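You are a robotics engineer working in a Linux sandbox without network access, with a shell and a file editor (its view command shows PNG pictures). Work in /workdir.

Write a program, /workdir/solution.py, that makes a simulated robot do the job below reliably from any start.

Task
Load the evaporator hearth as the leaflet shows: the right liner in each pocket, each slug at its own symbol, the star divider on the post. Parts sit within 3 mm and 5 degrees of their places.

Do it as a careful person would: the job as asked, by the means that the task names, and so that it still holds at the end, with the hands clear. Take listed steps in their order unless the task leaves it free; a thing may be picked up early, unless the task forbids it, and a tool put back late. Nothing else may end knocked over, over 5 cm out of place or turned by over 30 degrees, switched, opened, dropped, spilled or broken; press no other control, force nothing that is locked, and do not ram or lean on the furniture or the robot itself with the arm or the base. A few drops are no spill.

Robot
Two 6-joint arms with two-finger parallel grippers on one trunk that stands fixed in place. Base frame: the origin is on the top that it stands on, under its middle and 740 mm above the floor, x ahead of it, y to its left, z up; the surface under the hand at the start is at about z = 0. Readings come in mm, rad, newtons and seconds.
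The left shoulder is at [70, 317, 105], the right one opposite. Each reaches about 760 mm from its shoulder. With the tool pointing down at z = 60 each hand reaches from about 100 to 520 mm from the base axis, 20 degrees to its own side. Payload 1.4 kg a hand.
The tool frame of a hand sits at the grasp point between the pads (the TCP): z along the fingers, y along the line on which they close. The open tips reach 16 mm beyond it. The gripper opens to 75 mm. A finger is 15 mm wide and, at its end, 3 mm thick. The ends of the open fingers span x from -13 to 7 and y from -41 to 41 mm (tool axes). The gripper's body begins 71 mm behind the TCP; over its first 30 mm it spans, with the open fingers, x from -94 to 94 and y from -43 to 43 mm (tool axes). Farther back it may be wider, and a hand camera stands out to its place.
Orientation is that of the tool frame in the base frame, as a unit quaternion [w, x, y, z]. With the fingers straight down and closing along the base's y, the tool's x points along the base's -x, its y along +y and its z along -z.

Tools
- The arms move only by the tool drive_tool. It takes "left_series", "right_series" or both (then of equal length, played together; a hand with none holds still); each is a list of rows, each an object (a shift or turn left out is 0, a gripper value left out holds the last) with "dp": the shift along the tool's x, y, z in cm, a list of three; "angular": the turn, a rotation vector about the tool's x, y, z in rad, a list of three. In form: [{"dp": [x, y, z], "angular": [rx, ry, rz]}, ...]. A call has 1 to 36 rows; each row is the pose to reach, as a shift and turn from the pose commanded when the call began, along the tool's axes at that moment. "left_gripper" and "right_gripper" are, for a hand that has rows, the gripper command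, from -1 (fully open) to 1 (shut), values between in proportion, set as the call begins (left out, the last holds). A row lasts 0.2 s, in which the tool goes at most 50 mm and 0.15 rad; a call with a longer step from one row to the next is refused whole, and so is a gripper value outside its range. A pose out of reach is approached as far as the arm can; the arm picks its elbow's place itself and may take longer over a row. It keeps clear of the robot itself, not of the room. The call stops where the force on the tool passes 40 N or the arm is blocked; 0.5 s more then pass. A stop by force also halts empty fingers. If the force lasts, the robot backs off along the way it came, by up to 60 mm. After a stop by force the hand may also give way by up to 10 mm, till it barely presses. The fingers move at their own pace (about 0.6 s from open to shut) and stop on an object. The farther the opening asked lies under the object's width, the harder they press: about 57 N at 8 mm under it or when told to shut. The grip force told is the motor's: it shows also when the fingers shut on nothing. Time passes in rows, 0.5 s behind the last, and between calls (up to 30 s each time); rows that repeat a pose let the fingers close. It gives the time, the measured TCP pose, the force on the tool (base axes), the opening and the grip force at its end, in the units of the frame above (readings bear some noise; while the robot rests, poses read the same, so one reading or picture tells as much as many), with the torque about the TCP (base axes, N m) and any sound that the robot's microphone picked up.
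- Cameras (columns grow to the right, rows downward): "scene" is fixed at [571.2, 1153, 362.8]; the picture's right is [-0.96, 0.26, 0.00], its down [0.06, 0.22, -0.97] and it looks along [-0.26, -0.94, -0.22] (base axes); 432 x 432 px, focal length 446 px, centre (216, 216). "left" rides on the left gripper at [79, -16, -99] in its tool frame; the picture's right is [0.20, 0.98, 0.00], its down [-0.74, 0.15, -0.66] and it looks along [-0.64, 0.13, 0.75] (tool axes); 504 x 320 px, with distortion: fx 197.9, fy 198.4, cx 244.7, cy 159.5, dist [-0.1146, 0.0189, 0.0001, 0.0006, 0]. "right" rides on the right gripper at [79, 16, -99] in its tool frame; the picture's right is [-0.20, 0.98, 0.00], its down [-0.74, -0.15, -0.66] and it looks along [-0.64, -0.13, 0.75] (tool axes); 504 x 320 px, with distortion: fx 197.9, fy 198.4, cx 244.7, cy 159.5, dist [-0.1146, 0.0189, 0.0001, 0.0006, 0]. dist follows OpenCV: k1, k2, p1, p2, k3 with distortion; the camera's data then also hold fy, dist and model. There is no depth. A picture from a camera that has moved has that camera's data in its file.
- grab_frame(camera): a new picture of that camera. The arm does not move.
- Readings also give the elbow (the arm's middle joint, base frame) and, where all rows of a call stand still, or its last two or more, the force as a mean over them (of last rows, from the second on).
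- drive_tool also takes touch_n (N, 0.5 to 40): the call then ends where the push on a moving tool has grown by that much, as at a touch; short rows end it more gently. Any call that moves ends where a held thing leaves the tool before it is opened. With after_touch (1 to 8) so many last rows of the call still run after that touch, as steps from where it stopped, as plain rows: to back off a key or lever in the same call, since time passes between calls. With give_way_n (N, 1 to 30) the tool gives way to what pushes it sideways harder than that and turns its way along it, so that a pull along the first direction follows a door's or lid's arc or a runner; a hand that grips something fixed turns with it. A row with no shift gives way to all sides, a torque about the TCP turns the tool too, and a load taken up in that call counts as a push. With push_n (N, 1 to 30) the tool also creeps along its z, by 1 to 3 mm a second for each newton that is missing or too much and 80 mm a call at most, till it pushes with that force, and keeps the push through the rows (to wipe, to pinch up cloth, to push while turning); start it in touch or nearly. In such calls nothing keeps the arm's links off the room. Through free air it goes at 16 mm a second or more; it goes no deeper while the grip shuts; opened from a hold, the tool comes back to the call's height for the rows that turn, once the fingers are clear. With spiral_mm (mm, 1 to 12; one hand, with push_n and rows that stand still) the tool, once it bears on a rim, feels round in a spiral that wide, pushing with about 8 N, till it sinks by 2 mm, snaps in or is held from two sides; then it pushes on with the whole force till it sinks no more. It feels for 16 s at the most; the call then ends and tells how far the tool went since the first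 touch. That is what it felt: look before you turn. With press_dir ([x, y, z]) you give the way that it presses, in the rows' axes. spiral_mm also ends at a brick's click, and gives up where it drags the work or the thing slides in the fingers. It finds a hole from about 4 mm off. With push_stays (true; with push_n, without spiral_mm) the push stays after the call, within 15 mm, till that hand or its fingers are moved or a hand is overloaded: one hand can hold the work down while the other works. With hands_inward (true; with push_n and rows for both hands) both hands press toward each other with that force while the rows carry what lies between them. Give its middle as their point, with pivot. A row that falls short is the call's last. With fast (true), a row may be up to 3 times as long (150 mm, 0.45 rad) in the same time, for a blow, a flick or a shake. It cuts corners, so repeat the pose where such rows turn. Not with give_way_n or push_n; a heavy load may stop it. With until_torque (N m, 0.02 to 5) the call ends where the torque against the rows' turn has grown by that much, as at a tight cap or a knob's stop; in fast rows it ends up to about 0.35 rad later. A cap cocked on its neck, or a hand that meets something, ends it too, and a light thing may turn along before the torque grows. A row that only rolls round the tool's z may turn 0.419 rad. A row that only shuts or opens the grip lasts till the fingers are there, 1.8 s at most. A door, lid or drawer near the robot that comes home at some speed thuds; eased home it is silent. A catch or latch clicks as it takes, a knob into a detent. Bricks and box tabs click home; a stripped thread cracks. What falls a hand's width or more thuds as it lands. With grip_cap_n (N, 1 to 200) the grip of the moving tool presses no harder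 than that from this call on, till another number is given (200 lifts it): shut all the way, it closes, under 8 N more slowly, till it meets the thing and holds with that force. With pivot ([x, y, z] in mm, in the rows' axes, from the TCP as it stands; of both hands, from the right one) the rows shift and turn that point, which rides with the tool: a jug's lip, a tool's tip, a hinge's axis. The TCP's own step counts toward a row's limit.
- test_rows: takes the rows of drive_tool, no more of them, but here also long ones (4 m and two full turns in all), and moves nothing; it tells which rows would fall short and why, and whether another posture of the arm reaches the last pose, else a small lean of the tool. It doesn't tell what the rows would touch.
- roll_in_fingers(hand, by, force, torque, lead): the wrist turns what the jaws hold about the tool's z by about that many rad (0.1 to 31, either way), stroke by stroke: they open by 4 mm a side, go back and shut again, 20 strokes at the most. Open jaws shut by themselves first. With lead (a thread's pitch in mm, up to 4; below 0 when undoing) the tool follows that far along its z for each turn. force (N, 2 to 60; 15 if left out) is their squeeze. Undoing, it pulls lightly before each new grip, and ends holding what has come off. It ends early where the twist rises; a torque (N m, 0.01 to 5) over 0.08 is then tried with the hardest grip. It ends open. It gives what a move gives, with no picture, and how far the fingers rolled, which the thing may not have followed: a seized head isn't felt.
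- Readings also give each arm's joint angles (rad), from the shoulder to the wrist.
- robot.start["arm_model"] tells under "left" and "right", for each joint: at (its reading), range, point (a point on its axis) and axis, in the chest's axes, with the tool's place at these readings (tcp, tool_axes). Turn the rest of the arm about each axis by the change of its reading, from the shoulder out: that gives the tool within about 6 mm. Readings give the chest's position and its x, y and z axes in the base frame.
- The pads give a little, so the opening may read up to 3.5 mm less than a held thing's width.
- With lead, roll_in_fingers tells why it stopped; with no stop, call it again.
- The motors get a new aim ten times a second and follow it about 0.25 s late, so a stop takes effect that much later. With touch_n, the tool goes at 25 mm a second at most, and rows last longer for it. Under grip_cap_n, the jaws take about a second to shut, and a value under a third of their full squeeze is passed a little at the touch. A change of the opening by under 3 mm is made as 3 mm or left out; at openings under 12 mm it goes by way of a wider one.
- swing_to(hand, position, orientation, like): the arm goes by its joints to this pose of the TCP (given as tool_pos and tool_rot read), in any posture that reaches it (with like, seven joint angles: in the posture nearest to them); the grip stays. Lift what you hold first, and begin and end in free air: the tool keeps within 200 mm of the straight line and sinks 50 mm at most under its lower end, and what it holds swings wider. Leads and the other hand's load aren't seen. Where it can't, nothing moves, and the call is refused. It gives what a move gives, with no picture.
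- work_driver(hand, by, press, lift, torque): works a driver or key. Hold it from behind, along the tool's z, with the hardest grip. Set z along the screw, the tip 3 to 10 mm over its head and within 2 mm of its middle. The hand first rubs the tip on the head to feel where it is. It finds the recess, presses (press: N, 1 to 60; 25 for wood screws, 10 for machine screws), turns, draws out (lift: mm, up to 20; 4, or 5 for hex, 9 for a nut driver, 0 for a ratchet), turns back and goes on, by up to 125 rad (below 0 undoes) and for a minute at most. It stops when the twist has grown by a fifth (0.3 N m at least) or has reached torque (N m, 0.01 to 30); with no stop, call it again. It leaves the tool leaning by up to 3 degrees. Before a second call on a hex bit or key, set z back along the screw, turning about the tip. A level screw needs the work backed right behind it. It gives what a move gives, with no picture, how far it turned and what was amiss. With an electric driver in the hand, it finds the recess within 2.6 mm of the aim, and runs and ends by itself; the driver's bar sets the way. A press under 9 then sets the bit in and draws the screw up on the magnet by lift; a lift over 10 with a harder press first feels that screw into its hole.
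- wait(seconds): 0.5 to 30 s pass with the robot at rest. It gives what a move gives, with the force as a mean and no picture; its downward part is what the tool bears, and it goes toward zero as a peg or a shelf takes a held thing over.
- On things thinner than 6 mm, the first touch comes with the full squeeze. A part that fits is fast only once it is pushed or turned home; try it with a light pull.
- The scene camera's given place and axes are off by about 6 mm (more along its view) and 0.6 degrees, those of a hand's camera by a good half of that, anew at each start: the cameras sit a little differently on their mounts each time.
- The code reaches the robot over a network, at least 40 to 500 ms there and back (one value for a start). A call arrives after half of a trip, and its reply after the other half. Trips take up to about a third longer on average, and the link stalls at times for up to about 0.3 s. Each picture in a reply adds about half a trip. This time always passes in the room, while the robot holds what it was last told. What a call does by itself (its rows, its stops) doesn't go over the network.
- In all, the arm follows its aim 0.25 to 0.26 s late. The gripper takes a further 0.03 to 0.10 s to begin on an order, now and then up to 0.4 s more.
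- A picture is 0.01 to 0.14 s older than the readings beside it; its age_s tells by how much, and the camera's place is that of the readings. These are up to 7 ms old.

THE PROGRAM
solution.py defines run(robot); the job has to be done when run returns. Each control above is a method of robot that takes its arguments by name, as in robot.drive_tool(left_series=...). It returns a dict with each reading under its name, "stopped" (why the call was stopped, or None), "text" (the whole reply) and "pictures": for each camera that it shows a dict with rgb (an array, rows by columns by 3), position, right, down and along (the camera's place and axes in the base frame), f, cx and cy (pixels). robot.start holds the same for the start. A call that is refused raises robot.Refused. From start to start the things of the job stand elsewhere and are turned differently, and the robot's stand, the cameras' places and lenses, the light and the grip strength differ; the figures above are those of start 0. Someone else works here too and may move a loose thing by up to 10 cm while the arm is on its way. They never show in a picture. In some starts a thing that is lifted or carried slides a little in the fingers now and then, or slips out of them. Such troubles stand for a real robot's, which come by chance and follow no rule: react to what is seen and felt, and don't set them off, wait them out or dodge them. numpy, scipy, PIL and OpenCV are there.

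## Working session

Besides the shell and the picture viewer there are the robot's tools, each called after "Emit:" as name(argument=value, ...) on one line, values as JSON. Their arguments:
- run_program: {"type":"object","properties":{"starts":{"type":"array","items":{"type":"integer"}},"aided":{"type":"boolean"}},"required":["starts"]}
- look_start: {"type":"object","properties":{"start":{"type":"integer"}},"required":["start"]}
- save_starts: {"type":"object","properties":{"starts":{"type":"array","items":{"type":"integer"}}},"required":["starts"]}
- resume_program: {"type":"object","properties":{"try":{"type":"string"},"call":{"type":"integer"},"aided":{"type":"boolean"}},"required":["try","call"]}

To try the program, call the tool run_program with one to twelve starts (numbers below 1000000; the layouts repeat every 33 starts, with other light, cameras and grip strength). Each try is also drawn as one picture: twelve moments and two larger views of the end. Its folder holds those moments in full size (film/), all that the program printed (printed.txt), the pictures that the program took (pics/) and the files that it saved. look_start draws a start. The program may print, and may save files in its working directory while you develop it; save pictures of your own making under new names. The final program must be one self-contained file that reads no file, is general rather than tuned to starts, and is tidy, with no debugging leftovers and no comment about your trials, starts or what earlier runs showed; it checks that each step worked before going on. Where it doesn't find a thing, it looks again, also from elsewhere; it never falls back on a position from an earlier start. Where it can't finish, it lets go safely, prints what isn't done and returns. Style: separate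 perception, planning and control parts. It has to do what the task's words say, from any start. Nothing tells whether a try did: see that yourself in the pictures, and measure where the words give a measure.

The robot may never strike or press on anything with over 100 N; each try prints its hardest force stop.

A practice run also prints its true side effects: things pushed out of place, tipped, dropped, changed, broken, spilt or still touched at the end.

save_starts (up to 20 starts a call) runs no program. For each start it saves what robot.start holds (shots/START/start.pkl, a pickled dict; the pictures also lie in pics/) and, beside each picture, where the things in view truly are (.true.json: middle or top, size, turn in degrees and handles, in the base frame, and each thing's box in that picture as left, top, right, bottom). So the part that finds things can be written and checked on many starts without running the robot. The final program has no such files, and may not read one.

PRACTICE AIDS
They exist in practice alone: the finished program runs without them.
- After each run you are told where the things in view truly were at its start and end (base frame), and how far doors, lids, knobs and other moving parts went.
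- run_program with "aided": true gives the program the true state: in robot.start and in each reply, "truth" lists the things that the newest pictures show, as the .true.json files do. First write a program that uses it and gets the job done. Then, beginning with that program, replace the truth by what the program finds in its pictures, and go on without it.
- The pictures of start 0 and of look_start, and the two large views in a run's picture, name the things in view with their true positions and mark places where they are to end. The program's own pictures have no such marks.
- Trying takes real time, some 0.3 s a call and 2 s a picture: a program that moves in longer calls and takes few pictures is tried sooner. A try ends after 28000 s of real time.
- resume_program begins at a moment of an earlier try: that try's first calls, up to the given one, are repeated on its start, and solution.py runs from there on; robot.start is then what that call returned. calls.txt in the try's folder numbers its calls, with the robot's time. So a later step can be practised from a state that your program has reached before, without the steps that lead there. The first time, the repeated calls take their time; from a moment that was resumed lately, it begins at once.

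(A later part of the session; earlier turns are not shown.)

```bash
cd /workdir && sed -n '521,1020p' solution.py
```

```text
    half = LABEL_WIDTH / 2
    corners = at_height([(LABEL_OUTER, half), (LABEL_INNER, half), (LABEL_INNER, -half), (LABEL_OUTER, -half)],
                        HEARTH_TOP)
    label = np.vstack([stroke(start, end, count, BLUISH) for start, end, count in zip(corners, corners[1:], (3, 6, 3))])
    for index, symbol in enumerate(SYMBOLS):
        place = pocket_place(symbol)
        shapes = [shape_of(kind) for kind, pocket in loaded if pocket == symbol]
        drums += [(*place, shape.radius, shape.seat + shape.height) for shape in shapes]
        pieces.append(moved(standing((0, 0), index * SIXTH), label))
        pieces.append(ring(LINER.radius, LINER.seat + LINER.height, ANY, place, 16) if shapes
                      else ring(POCKET_RADIUS, HEARTH_TOP, -BRIGHT, place, 28))
    return np.vstack(pieces) if eye is None else unhidden(np.vstack(pieces), eye, drums)


def spot_hearth(view, middle, reach):
    """The score and the rough pose of the best copper disc with six pockets in a picture."""
    chart = Chart(view, middle, HEARTH_TOP, reach, 4.0)
    copper = chart.cover(np.clip(warmth(chart.colours) / 0.05 - 1, 0, 1), disc(70, 4.0))
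    return chart.best(hearth_outline(), np.arange(8) * SIXTH / 8, copper - 1)


def fix_hearth(arm, view, hearth, loaded, slack):
    return level(arm, view, hearth, hearth_outline(loaded, carry(inverse(hearth), view.eye)), slack)


def hide_hearth(view, hearth):
    plinth = list(itertools.product(*[(-PLINTH_WIDTH / 2, PLINTH_WIDTH / 2)] * 2, (0.0, PLINTH_TOP)))
    view.hide(carry(hearth, np.vstack([plinth, ring(HEARTH_RADIUS + 3, HEARTH_TOP)[:, :3]])))


TEXT_WIDTHS = {"Au": 1.82, "Ti": 1.13, "Ge": 1.8, "Al": 1.3, "Cu": 1.8, "SiO2": 2.92}  # in heights of a capital
TEXT_STEP = 0.5


def lettering(symbol, box, shape):
    """A symbol in light on dark, as large as fits a box, in the middle of a patch whose rows run upward."""
    canvas = cv2.putText(np.zeros((120, 320), np.uint8), symbol, (15, 95), cv2.FONT_HERSHEY_SIMPLEX, 3, 255, 12)
    left, top, width, height = cv2.boundingRect(canvas)
    size = np.array([TEXT_WIDTHS[symbol], 1.0])
    across, up = size * np.min(box / size) / TEXT_STEP / (width, height)
    mapping = np.array([[across, 0, (shape[1] - 1) / 2 - across * (left + width / 2)],
                        [0, -up, (shape[0] - 1) / 2 + up * (top + height / 2)]])
    return cv2.warpAffine(cv2.GaussianBlur(canvas.astype(np.float32), (0, 0), 5), mapping, shape[::-1])


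def read_labels(view, hearth):
    """The hearth's pose, turned so that its pockets bear the right symbols; None if the labels are unclear."""
    likeness = np.zeros((6, 6))
    for slot in range(6):
        middle = (LABEL_INNER + LABEL_OUTER) / 2 * direction(slot * SIXTH)
        label = hearth @ standing(middle, slot * SIXTH + np.pi / 2, HEARTH_TOP)
        colours, seen, _ = view.plan(label, (11.5, 5.5), TEXT_STEP)
        if seen.all():
            ink = 1 - colours[..., 0]
            for index, symbol in enumerate(SYMBOLS):
                sign = lettering(symbol, (20.5, 9.5), (ink.shape[0] - 4, ink.shape[1] - 4))
                likeness[slot, index] = max(cv2.matchTemplate(ink, np.rot90(sign, k).copy(), cv2.TM_CCOEFF_NORMED).max()
                                            for k in (0, 2))
    scores = np.array([np.trace(np.roll(likeness, -first, axis=0)) for first in range(6)])
    if np.diff(np.sort(scores))[-1] < 0.5:
        return None
    return hearth @ standing((0, 0), scores.argmax() * SIXTH)


# ======================================================================================
# Perception: the trays and the leaflet's stand
# ======================================================================================


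def tray_outline(name, eye=None):
    """A tray's silhouette in its own frame: its rim, or its foot where the wall shows to the eye."""
    corners = at_height(np.array([(1, 1), (-1, 1), (-1, -1), (1, -1), (1, 1)]) * TRAY_SIZES[name] / 2, TRAY_RIM)
    outline = np.vstack([stroke(start, end, 36, BLUISH)[2:-2] for start, end in zip(corners, corners[1:])])
    if eye is not None:
        outline[facing(outline, eye) > 0, 2] = 0.0
    return outline


def spot_tray(view, name, middle, reach, others=()):
    """The score and the rough pose of the best blue rectangle of a tray's size, away from the other trays."""
    chart = Chart(view, middle, TRAY_RIM, reach, 4.0)
    blue = np.clip(-warmth(chart.colours) / 0.04 - 1, 0, 1)
    bonus = np.minimum(2 * chart.cover(blue, disc(64, 4.0)), 1) - chart.cover(blue, ring(160, 0)) - 1
    for other in others:
        bonus -= np.linalg.norm(chart.places - other[:3, 3], axis=2) < 140
    return chart.best(tray_outline(name), np.arange(45) * np.pi / 45, bonus)


def fix_tray(arm, view, name, tray, drums, slack):
    outline = unhidden(moved(tray, tray_outline(name, carry(inverse(tray), view.eye))), view.eye, drums)
    return level(arm, view, tray, moved(inverse(tray), outline), slack)


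def leaflet_pattern():
    """Points on and before the leaflet in its frame, with how warm and how bright each of them is."""
    panels = [(x, y, 1.0 if (x, y) in ((-153, 208), (51, 78), (153, 78)) else 0.4)
              for x in (-153, -51, 51, 153) for y in (78, 208)]
    marks = [(x + dx, y + dy, depth, 1 - 0.5 * depth) for x, y, depth in panels
             for dx, dy in 22 * direction(np.arange(6) * SIXTH)]
    marks += [(x, y, 0, 1) for x in (-202, -102, 0, 102, 205) for y in (45, 80, 115, 175, 210)]
    marks += [(x, y, 0, 1) for x in np.linspace(-200, 200, 13) for y in (8, 148)]
    x, y, warm, bright = np.array(marks).T
    sheet = np.c_[x, y * np.sin(LEAFLET_LEAN) - LEAFLET_DEPTH / 2, y * np.cos(LEAFLET_LEAN), warm, bright]
    bench = [(x, -LEAFLET_DEPTH / 2 - 12, 0, 0, 0.5) for x in np.linspace(-200, 200, 13)]
    bench += [(x, -LEAFLET_DEPTH / 2 + y, 0, 0, 0.5) for x in (-225, 225) for y in (0, 20, 40)]
    return np.vstack([sheet, bench])


def find_leaflet(views, hearth):
    """The pose of the leaflet's stand, which faces the hearth; None if it isn't seen."""
    pattern = leaflet_pattern()
    images = []
    for view in views:
        hide_hearth(view, hearth)
        smooth = cv2.GaussianBlur(view.rgb, (0, 0), 2.5)
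        images.append(np.dstack([warmth(smooth), smooth.mean(2), view.free]).astype(np.float32))

    def likeness(stands):
        cos, sin = direction(stands[:, 2]).T[:, :, None]
        x, y, z = pattern[:, :3].T
        points = np.stack([stands[:, :1] + cos * x - sin * y, stands[:, 1:2] + sin * x + cos * y, z + 0 * cos], -1)
        total = np.zeros(len(stands))
        for view, image in zip(views, images):
            found = view.sample(image, view.pixels(points), cv2.INTER_NEAREST)
            seen = found[..., 2:]
            a, b = (seen * (v - (v * seen).sum(1, keepdims=True) / (seen.sum(1, keepdims=True) + 1e-6))
                    for v in (found[..., :2], pattern[None, :, 3:]))
            agreement = (a * b).sum(1) / np.sqrt(((a * a).sum(1) + 0.03) * ((b * b).sum(1) + 0.5))
            total += agreement.mean(1) * seen.mean((1, 2))
        return total

    stands = np.array([[*(hearth[:2, 3] + distance * direction(bearing)), bearing - np.pi / 2 + skew]
                       for bearing in np.arange(0, 2 * np.pi, 0.07) for distance in range(180, 420, 20)
                       for skew in np.arange(-0.6, 0.61, 0.12)])
    nudges = np.array(list(itertools.product(np.linspace(-1, 1, 7), repeat=3))) * [20, 20, 0.1]
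    for kept, scale in ((5, 1.0), (1, 0.4)):
        stands = (stands[np.argsort(-likeness(stands))[:kept], None] + scale * nudges).reshape(-1, 3)
    scores = likeness(stands)
    return standing(stands[scores.argmax()], stands[scores.argmax(), 2]) if scores.max() > 0.6 else None


def hide_leaflet(view, leaflet):
    if leaflet is not None:
        section = [(-LEAFLET_DEPTH / 2 - 15, 0), (LEAFLET_DEPTH / 2, 0), (25, LEAFLET_HEIGHT + 20)]
        across = np.linspace(-1, 1, 9) * (LEAFLET_WIDTH / 2 + 10)
        view.hide(carry(leaflet, [(x, y, z) for x in across for y, z in section]))


# ======================================================================================
# Perception: liners, slugs and the divider
# ======================================================================================

LYING = 1.35  # the tilt of a liner or slug that lies on its side


@functools.cache
def body_of(shape):
    return np.vstack([ring(*section)[:, :3] for section in shape.profile])


def middle_of(shape, pose):
    return carry(pose, shape.height / 2 * UP)


def tipped(shape, middle, tilt, heading):
    """The pose of a part whose top leans toward a heading."""
    axes = turn_z(heading) @ turn([0.0, tilt, 0.0])
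    return frame(axes, middle - shape.height / 2 * axes[:, 2])


def grounded(shape, pose, floor):
    """A part's pose, raised or lowered till it touches a level floor."""
    return shifted(pose, (floor - carry(pose, body_of(shape))[:, 2].min()) * UP)


def silhouette(shape, eye):
    points = body_of(shape)
    sight = unit(shape.height / 2 * UP - eye)
    flat = (points - eye) @ np.linalg.svd(sight[None])[2][1:].T / ((points - eye) @ sight)[:, None]
    hull = points[cv2.convexHull(flat.astype(np.float32), returnPoints=False)[:, 0]]
    sides = np.roll(hull, -1, 0) - hull
    counts = np.maximum(np.linalg.norm(sides, axis=1) // 3, 1).astype(int)
    index = np.repeat(np.arange(len(hull)), counts)
    share = np.concatenate([np.arange(1, count + 1) / (count + 1) for count in counts])
    return np.c_[hull[index] + share[:, None] * sides[index], unit(sides[index]), np.zeros((len(index), 3))]


def cup_outline(shape, eye):
    """A liner's or a slug's edges in its own frame."""
    pieces = [silhouette(shape, eye)]
    elevation = unit(eye - shape.height / 2 * UP)[2]
    if abs(elevation) > 0.25:
        end = ring(*shape.profile[2 if elevation > 0 else 0])
        pieces.append(end[facing(end, eye) > 0])
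    if elevation > 0.4 and shape is LINER:
        pieces.append(ring(LINER_BORE, shape.height))
    return np.vstack(pieces)


def part_outline(shape, pose, eye):
    eye = carry(inverse(pose), eye)
    return moved(pose, divider_outline(eye) if shape is DIVIDER else cup_outline(shape, eye))


def slide(view, shape, pose, shifts):
    """The score and the pose of a part after the one of some shifts that suits the picture best."""
    shift, score = view.search(part_outline(shape, pose, view.eye), shifts)
    return score, shifted(pose, shift)


def share_in_sight(view, shape, pose):
    return view.colours(carry(pose, body_of(shape))[None])[1].mean()


def cup_likeness(view, shape, pose, brim=-np.inf):
    """How clearly a liner or slug shows above a height. Its end face counts most, as a polished wall hardly shows."""
    outline = part_outline(shape, pose, view.eye)
    whole = view.clarity(outline[outline[:, 2] > brim])
    elevation = unit(view.eye - middle_of(shape, pose)) @ pose[:3, 2]
    face = view.clarity(moved(pose, ring(*shape.profile[2 if elevation > 0 else 0])))
    return max(whole, (whole + face) / 2) if abs(elevation) > 0.4 else whole


def fix_cup(view, shape, pose, slack):
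    """The likeness and the pose of a liner or slug that rests near a given pose."""
    for reach in (slack, 0.0):
        outline = part_outline(shape, pose, view.eye)
        pose = shifted(pose, view.search(outline, grid(reach, 1.0))[0])
    spread = [3, 3, 1e-3, 1e-5, 1e-5, 1e-5 + 0.2 * np.sin(tilt_of(pose))]
    pose = view.fit(outline, frame(np.eye(3), middle_of(shape, pose)), spread, (2, 1.5, 1.5)).motion @ pose
    return cup_likeness(view, shape, pose), pose


def fix_fallen(view, shape, place, floor, slack=14.0):
    """The likeness and the pose of a liner or slug that lies near a place: on its side, its top or another one."""
    poses = [grounded(shape, tipped(shape, place, tilt, 2 * np.pi * index / count), floor + height)
             for tilt, count, height in ((LYING, 18, 0.0), (0.5, 8, 16.0), (0.0, 1, 18.0), (0.0, 1, shape.height))
             for index in range(count) if shape is LINER or height in (0.0, shape.height)]
    rough = ranked(slide(view, shape, pose, grid(slack, 2.0)) for pose in poses)
    fits = [fix_cup(view, shape, pose, 2.0) for _, pose in rough[:4]]
    fits.append(fix_cup(view, shape, grounded(shape, tipped(shape, place, np.pi, 0.0), floor), slack))
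    likeness, pose = best_of(fits)
    return likeness - 0.05, pose


def stands_out(view, shape, pose):
    """Whether the picture shows colours within a supposed part that don't go on round it."""
    middle = middle_of(shape, pose)
    plane = np.linalg.svd(unit(middle - view.eye)[None])[2][1:]
    radii = np.array([0.2, 0.45, 0.7, 1.55]) * shape.radius
    colours, seen = view.colours(middle + radii[:, None, None] * (direction(np.arange(96) * np.pi / 48) @ plane))
    within, around = colours[:3][seen[:3]], colours[3][seen[3]]
    return seen.any(1).all() and np.percentile(np.linalg.norm(within[:, None] - around, axis=2).min(1), 75) > 0.055


def spot_cups(view, shape, middle, reach, floor_at, fallen):
    """The poses of the liners or slugs that stand round a place, and of fallen ones if asked; the clearest first."""
    chart = Chart(view, middle, floor_at(middle) + shape.height, reach + 25, 1.5)
    near = np.linalg.norm(chart.places[..., :2] - middle, axis=2) < reach
    scores = chart.match(ring(shape.radius, 0.0, count=96)) * near
    peaks = (scores == cv2.dilate(scores, np.ones((15, 15)))) & (scores > 0.33)
    fits = []
    for place in chart.places[peaks][np.argsort(-scores[peaks])[:24]]:
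        fits.append(fix_cup(view, shape, standing(place, 0.0, floor_at(place)), 8.0))
        there = [likeness for likeness, pose in fits if apart(pose, standing(place)) < 1.8 * shape.radius]
        if fallen and max(there, default=0.0) < 0.6:
            fits.append(fix_fallen(view, shape, place + 10 * unit(place - view.eye), floor_at(place)))
    found = []
    for likeness, pose in ranked(fits):
        distances = [np.linalg.norm(middle_of(shape, pose) - middle_of(shape, other)) for other in found]
        clear = likeness > 0.35 if stands(pose) else likeness > 0.29 and stands_out(view, shape, pose)
        if clear and min(distances, default=np.inf) > 1.7 * shape.radius:
            found.append(pose)
    return found


def stamp_likeness(view, top, symbol):
    """How much the dark print on a slug's top looks like a symbol, whichever way it is turned."""
    best = -1.0
    for yaw in np.arange(36) * np.pi / 18:
        colours, _, places = view.plan(top @ standing((0, 0), yaw), (11.0, 7.5), TEXT_STEP)
        ink = 1 - colours.mean(2)
        ink[np.linalg.norm(places - top[:3, 3], axis=2) > 11] = np.percentile(ink, 25)
        sign = lettering(symbol, (18.5, 11.5), (ink.shape[0] - 6, ink.shape[1] - 6))
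        best = max(best, cv2.matchTemplate(ink, sign, cv2.TM_CCOEFF_NORMED).max())
    return best


def kind_of(view, shape, pose, shaded=False):
    """Which liner or slug stands at a pose; None if it is none of them or not in full sight."""
    top = pose @ standing((0, 0), 0.0, shape.height)
    radii = (17.3, 11.5) if shape is LINER else (11.5, 4.0)
    (outer, inner), seen = view.colours(np.array([carry(top, ring(radius, 0.0)[:, :3]) for radius in radii]))
    if seen.mean(1).min() < 0.4 or tilt_of(pose) > 1:
        return None
    face, inner = np.median(outer[seen[0]], axis=0), inner[seen[1]]
    if shape is LINER:
        if warmth(face) > 0.25:
            return None
        if face.mean() < (0.29 if shaded else 0.42):
            return "graphite"
        return "alumina" if np.median(warmth(inner)) > warmth(face) + 0.012 else "molybdenum"
    if warmth(face) > 0.08:
        return "Au" if face[1] - face[2] > 0.58 * (face[0] - face[2]) else "Cu"
    if seen.mean() < 0.95:
        return None
    if np.percentile(inner.mean(1), 85) > 1.25 * face.mean():
        return "Ge" if face.mean() < 0.22 else "Ti"
    if face.mean() < 0.3:
        return None
    return "Al" if stamp_likeness(view, top, "Al") > stamp_likeness(view, top, "SiO2") + 0.12 else "SiO2"


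def blade_tops():
    root, half = HUB_RADIUS + 3, BLADE_THICKNESS / 2
    corners = at_height([(root, -half), (BLADE_REACH, -half), (BLADE_REACH, half), (root, half)], BLADE_HEIGHT)
    top = np.vstack([stroke(start, end, count, BRIGHT) for start, end, count in zip(corners, corners[1:], (12, 3, 12))])
    return np.vstack([moved(standing((0, 0), index * SIXTH), top) for index in range(6)])


def divider_outline(eye):
    """The divider's edges in its own frame: the bright tops of blades and knob, and the blades' dark ends."""
    pieces = [blade_tops(), ring(KNOB_RADIUS, DIVIDER.height, BRIGHT, count=24)]
    for x, y in direction(np.arange(6) * SIXTH):
        side = np.dot(unit(eye[:2] - BLADE_REACH * np.array([x, y])), (-y, x))
        ends = [(BLADE_REACH * x, BLADE_REACH * y, z) for z in (0.0, BLADE_HEIGHT)]
        if abs(side) > 0.4:
            pieces.append(stroke(*ends[::-int(np.sign(side))], 5, -BRIGHT))
    return unhidden(np.vstack(pieces), eye, [(0.0, 0.0, DIVIDER.radius, DIVIDER.height)])


def spot_divider(view, middle, reach, floor, away=()):
    """The score and the pose of the best six-pointed star in a picture, away from some places (x, y, radius)."""
    chart = Chart(view, middle, floor + BLADE_HEIGHT, reach, 2.5)
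    bonus = -sum(np.linalg.norm(chart.places[..., :2] - (x, y), axis=2) < radius for x, y, radius in away)
    score, rough = chart.best(blade_tops(), np.arange(15) * SIXTH / 15, bonus)
    rough = shifted(rough, floor * UP)
    sight = np.r_[unit(rough[:2, 3] - view.eye[:2]), 0.0]
    shifts = grid(24, 2.0, sight, 0.3 * np.cross(UP, sight))
    turned = [rough @ standing((0, 0), yaw) for yaw in np.linspace(-0.07, 0.07, 5)]
    return score, best_of(slide(view, DIVIDER, pose, shifts) for pose in turned)[1]


def fix_divider(arm, view, pose, slack):
    """The exact pose of the divider within slack of a given pose; None if it isn't there."""
    floor = pose[2, 3]
    if slack > 10:
        rough = spot_divider(view, pose[:2, 3], slack, floor)[1]
        pose = rough @ standing((0, 0), SIXTH * np.round(yaw_of(inverse(rough) @ pose) / SIXTH))
    outline = moved(standing((0, 0), 0.0, floor), divider_outline(carry(inverse(pose), view.eye)))
    pose = level(arm, view, shifted(pose, -floor * UP), outline, min(slack, 12.0))
    return None if pose is None else shifted(pose, floor * UP)


def fix_held(view, shape, tool, gripped):
    """The pose of a part between the fingers, where it may have slid or swung; None if it isn't seen."""
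    def pivot(pose):
        return frame(tool[:3, :3], carry(pose, (shape.height - shape.bite / 2) * UP))

    def match(swing, twist, slides):
        swung = pivot(gripped) @ frame(turn([0, swing, 0]), 0) @ inverse(pivot(gripped)) @ gripped
        fitness, slid = slide(view, shape, swung @ standing((0, 0), twist), np.outer(slides, UP))
        return fitness - 0.15 * abs(swing), slid

    twists = np.linspace(-0.15, 0.15, 11) if shape is DIVIDER else [0.0]
    score, pose = match(0.0, 0.0, [-0.5, 0.0, 0.5])
    for margin, swings in ((0.04, [0.0]), (0.1 if shape is DIVIDER else 0.22, np.arange(-0.48, 0.49, 0.06))):
        other = best_of(match(swing, twist, np.arange(-9, 5, 0.25)) for swing in swings for twist in twists)
        if other[0] > score + margin:
            score, pose = other
    if shape is DIVIDER:
        pose = view.fit(part_outline(shape, pose, view.eye), pivot(pose), [1, 1, 1, 0.02, 0.04, 0.03]).motion @ pose
    return pose if score > 0.25 else None


def hide_part(view, shape, pose):
    view.hide(carry(pose, body_of(shape)), 3)
    if shape is DIVIDER:
        blade = list(itertools.product((0, BLADE_REACH), (-1.5, 1.5), (0, BLADE_HEIGHT)))
        for index in range(6):
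            view.hide(carry(pose @ standing((0, 0), index * SIXTH), blade), 3)


# ======================================================================================
# Perception: what lies in and on the hearth
# ======================================================================================
# The views used here are given in the hearth's frame.

POCKET_SECTIONS = (  # the edges (radius, height) of an empty, a lined and a full pocket
    ((14.0, 41.0), (18.5, 56.0)),
    ((11.5, 45.0), (15.5, 57.0), (15.6, 64.0), (19.0, 64.0), (19.1, 56.0)),
    ((14.8, 68.5), (14.9, 64.0), (19.0, 64.0), (19.1, 56.0)),
)
ATTITUDES = [(tilt, 2 * np.pi * index / count)  # tilts and headings in which a part may come to rest
             for tilt, count in ((0.0, 1), (0.25, 6), (0.5, 10), (0.8, 12), (1.3, 14), (1.7, 14), (np.pi, 1))
             for index in range(count)]


def seating(view, kind, seat):
    """How well a part shows at exactly the pose of its seat (0.9 at best)."""
    shape = shape_of(kind)
    outline = moved(seat, ring(15.2, 23.0)) if shape is SLUG else part_outline(shape, seat, view.eye)
    outline = outline[outline[:, 2] > (HEARTH_TOP + 2 if shape is LINER else SLUG.mouth)]
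    if shape is LINER:
        mouth = ring(POCKET_RADIUS, HEARTH_TOP, centre=seat[:2, 3])
        outline = np.vstack([outline, mouth[facing(mouth, view.eye) > 0]])
    fit = view.fit(outline, seat, [0.2, 0.2, 0.01, 1e-5, 1e-5, 0.01], (3, 2, 1.5, 1.5))
    return (fit.quality + view.search(moved(fit.motion, outline), grid(1.0, 0.5))[1]) / 2


def is_seated(views, kind, seat, enough=0.66):
    """Whether some views show a part of the right kind in a seat: one of them well, or two nearly as well."""
    if kind != "divider" and all(kind_of(view, shape_of(kind), seat, shaded=True) != kind for view in views):
        return False
    scores = sorted(seating(view, kind, seat) for view in views)
    return scores[-1] > enough or (len(scores) > 1 and scores[-2] > 0.9 * enough)


def pocket_section(loaded, symbol):
    return POCKET_SECTIONS[sum(place == symbol for _, place in loaded)]


def relief(loaded, points):
    """The height of the hearth's surface, with what is loaded, under some points."""
    heights = np.where(np.linalg.norm(points[..., :2], axis=-1) < POST_RADIUS, POST_TOP, HEARTH_TOP)
    for symbol in SYMBOLS:
        distances = np.linalg.norm(points[..., :2] - pocket_place(symbol), axis=-1)
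        within = distances < LINER.radius
        heights[within] = np.interp(distances[within], *zip(*pocket_section(loaded, symbol)))
    return heights


def is_bare(views, symbol):
    """Whether nothing but copper shows in a pocket."""
    sights = [view.colours(ring(9.0, HEARTH_TOP, centre=pocket_place(symbol))[None, :, :3]) for view in views]
    return any(seen.all() and np.percentile(warmth(colours), 10) > 0.08 for colours, seen in sights)


def polish(judge, shape, pose):
    """Shifts and tips a part's pose in ever smaller steps as long as that is judged better."""
    best = (judge(pose), pose)
    for size, step in itertools.product((1.5, 1.0, 0.6), np.vstack([np.eye(6)[:5], -np.eye(6)[:5]])):
        middle = frame(np.eye(3), middle_of(shape, best[1]))
        other = middle @ frame(turn(0.08 * size * step[3:]), size * step[:3] * (1, 1, 2)) @ inverse(middle) @ best[1]
        best = best_of([best, (judge(other), other)])
    return best[1]


class HearthSearch:
    """Seeks a liner or slug that lies on the hearth or cocked in a pocket.

    It has to show clearly, and by edges that the hearth with what is loaded doesn't account for.
    """

    def __init__(self, views, shape, loaded):
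        self.views, self.shape, self.loaded = views, shape, loaded
        known = np.vstack([ring(*edge, centre=pocket_place(symbol), count=200)
                           for symbol in SYMBOLS for edge in pocket_section(loaded, symbol)])
        self.blinded = [view.without(known) for view in views]
        bare = [symbol for symbol in SYMBOLS if shape is LINER and is_bare(views, symbol)]
        self.sound = bare + [place for kind, place in loaded  # the pockets that look as they should
                             if shape_of(kind) is shape and is_seated(views, kind, seat_pose(kind, place))]

    def in_doubt(self, places):
        return np.all([np.linalg.norm(places[:, :2] - pocket_place(symbol), axis=1) > 14 for symbol in self.sound], 0)

    def likeness(self, pose):
        return np.mean(sorted(cup_likeness(view, self.shape, pose, HEARTH_TOP) for view in self.views)[-2:])

    def novelty(self, pose, shifts):
        scores = [view.scores(part_outline(self.shape, pose, view.eye), shifts) for view in self.blinded]
        return np.sort(scores, axis=0)[-2:].mean(0)

    def spots(self):
        """The places over which something round shows best."""
        places = grid(HEARTH_RADIUS, 2.0)
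        scores = np.max([sum(view.scores(ring(self.shape.radius, height), places) for view in self.blinded)
                         for height in HEARTH_TOP + np.array([12, 18, 24, 30])], axis=0)
        scores *= self.in_doubt(places) * (np.linalg.norm(places, axis=1) < HEARTH_RADIUS - 4)
        peaks = scores == cv2.dilate(scores.reshape(int(np.sqrt(len(places))), -1), np.ones((13, 13))).ravel()
        return places[peaks][np.argsort(-scores[peaks])[:3]]

    def lay(self, place, attitude):
        """The score and the best pose of a part that touches the surface near a place."""
        pose, shifts = tipped(self.shape, place + POST_TOP * UP, *attitude), grid(12, 2.0)
        solid = np.vstack([body_of(self.shape)[::2] * (share, share, 1) for share in (1.0, 0.8, 0.5)])
        points = carry(pose, solid) + shifts[:, None]
        shifts[:, 2] = np.max(relief(self.loaded, points) - points[..., 2], axis=1)
        score, shift = best_of(zip(self.novelty(pose, shifts) * self.in_doubt(place + shifts), shifts))
        return score, shifted(pose, shift)

    def find(self):
        """The part's pose; None if there is none."""
        rough = ranked(self.lay(place, attitude) for place in self.spots() for attitude in ATTITUDES)
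        poses = [polish(self.likeness, self.shape, pose) for _, pose in rough[:6]]
        score, pose = best_of((self.likeness(pose) * self.novelty(pose, grid(0.6, 0.6)).max(), pose) for pose in poses)
        return pose if score > 0.2 else None


# ======================================================================================
```

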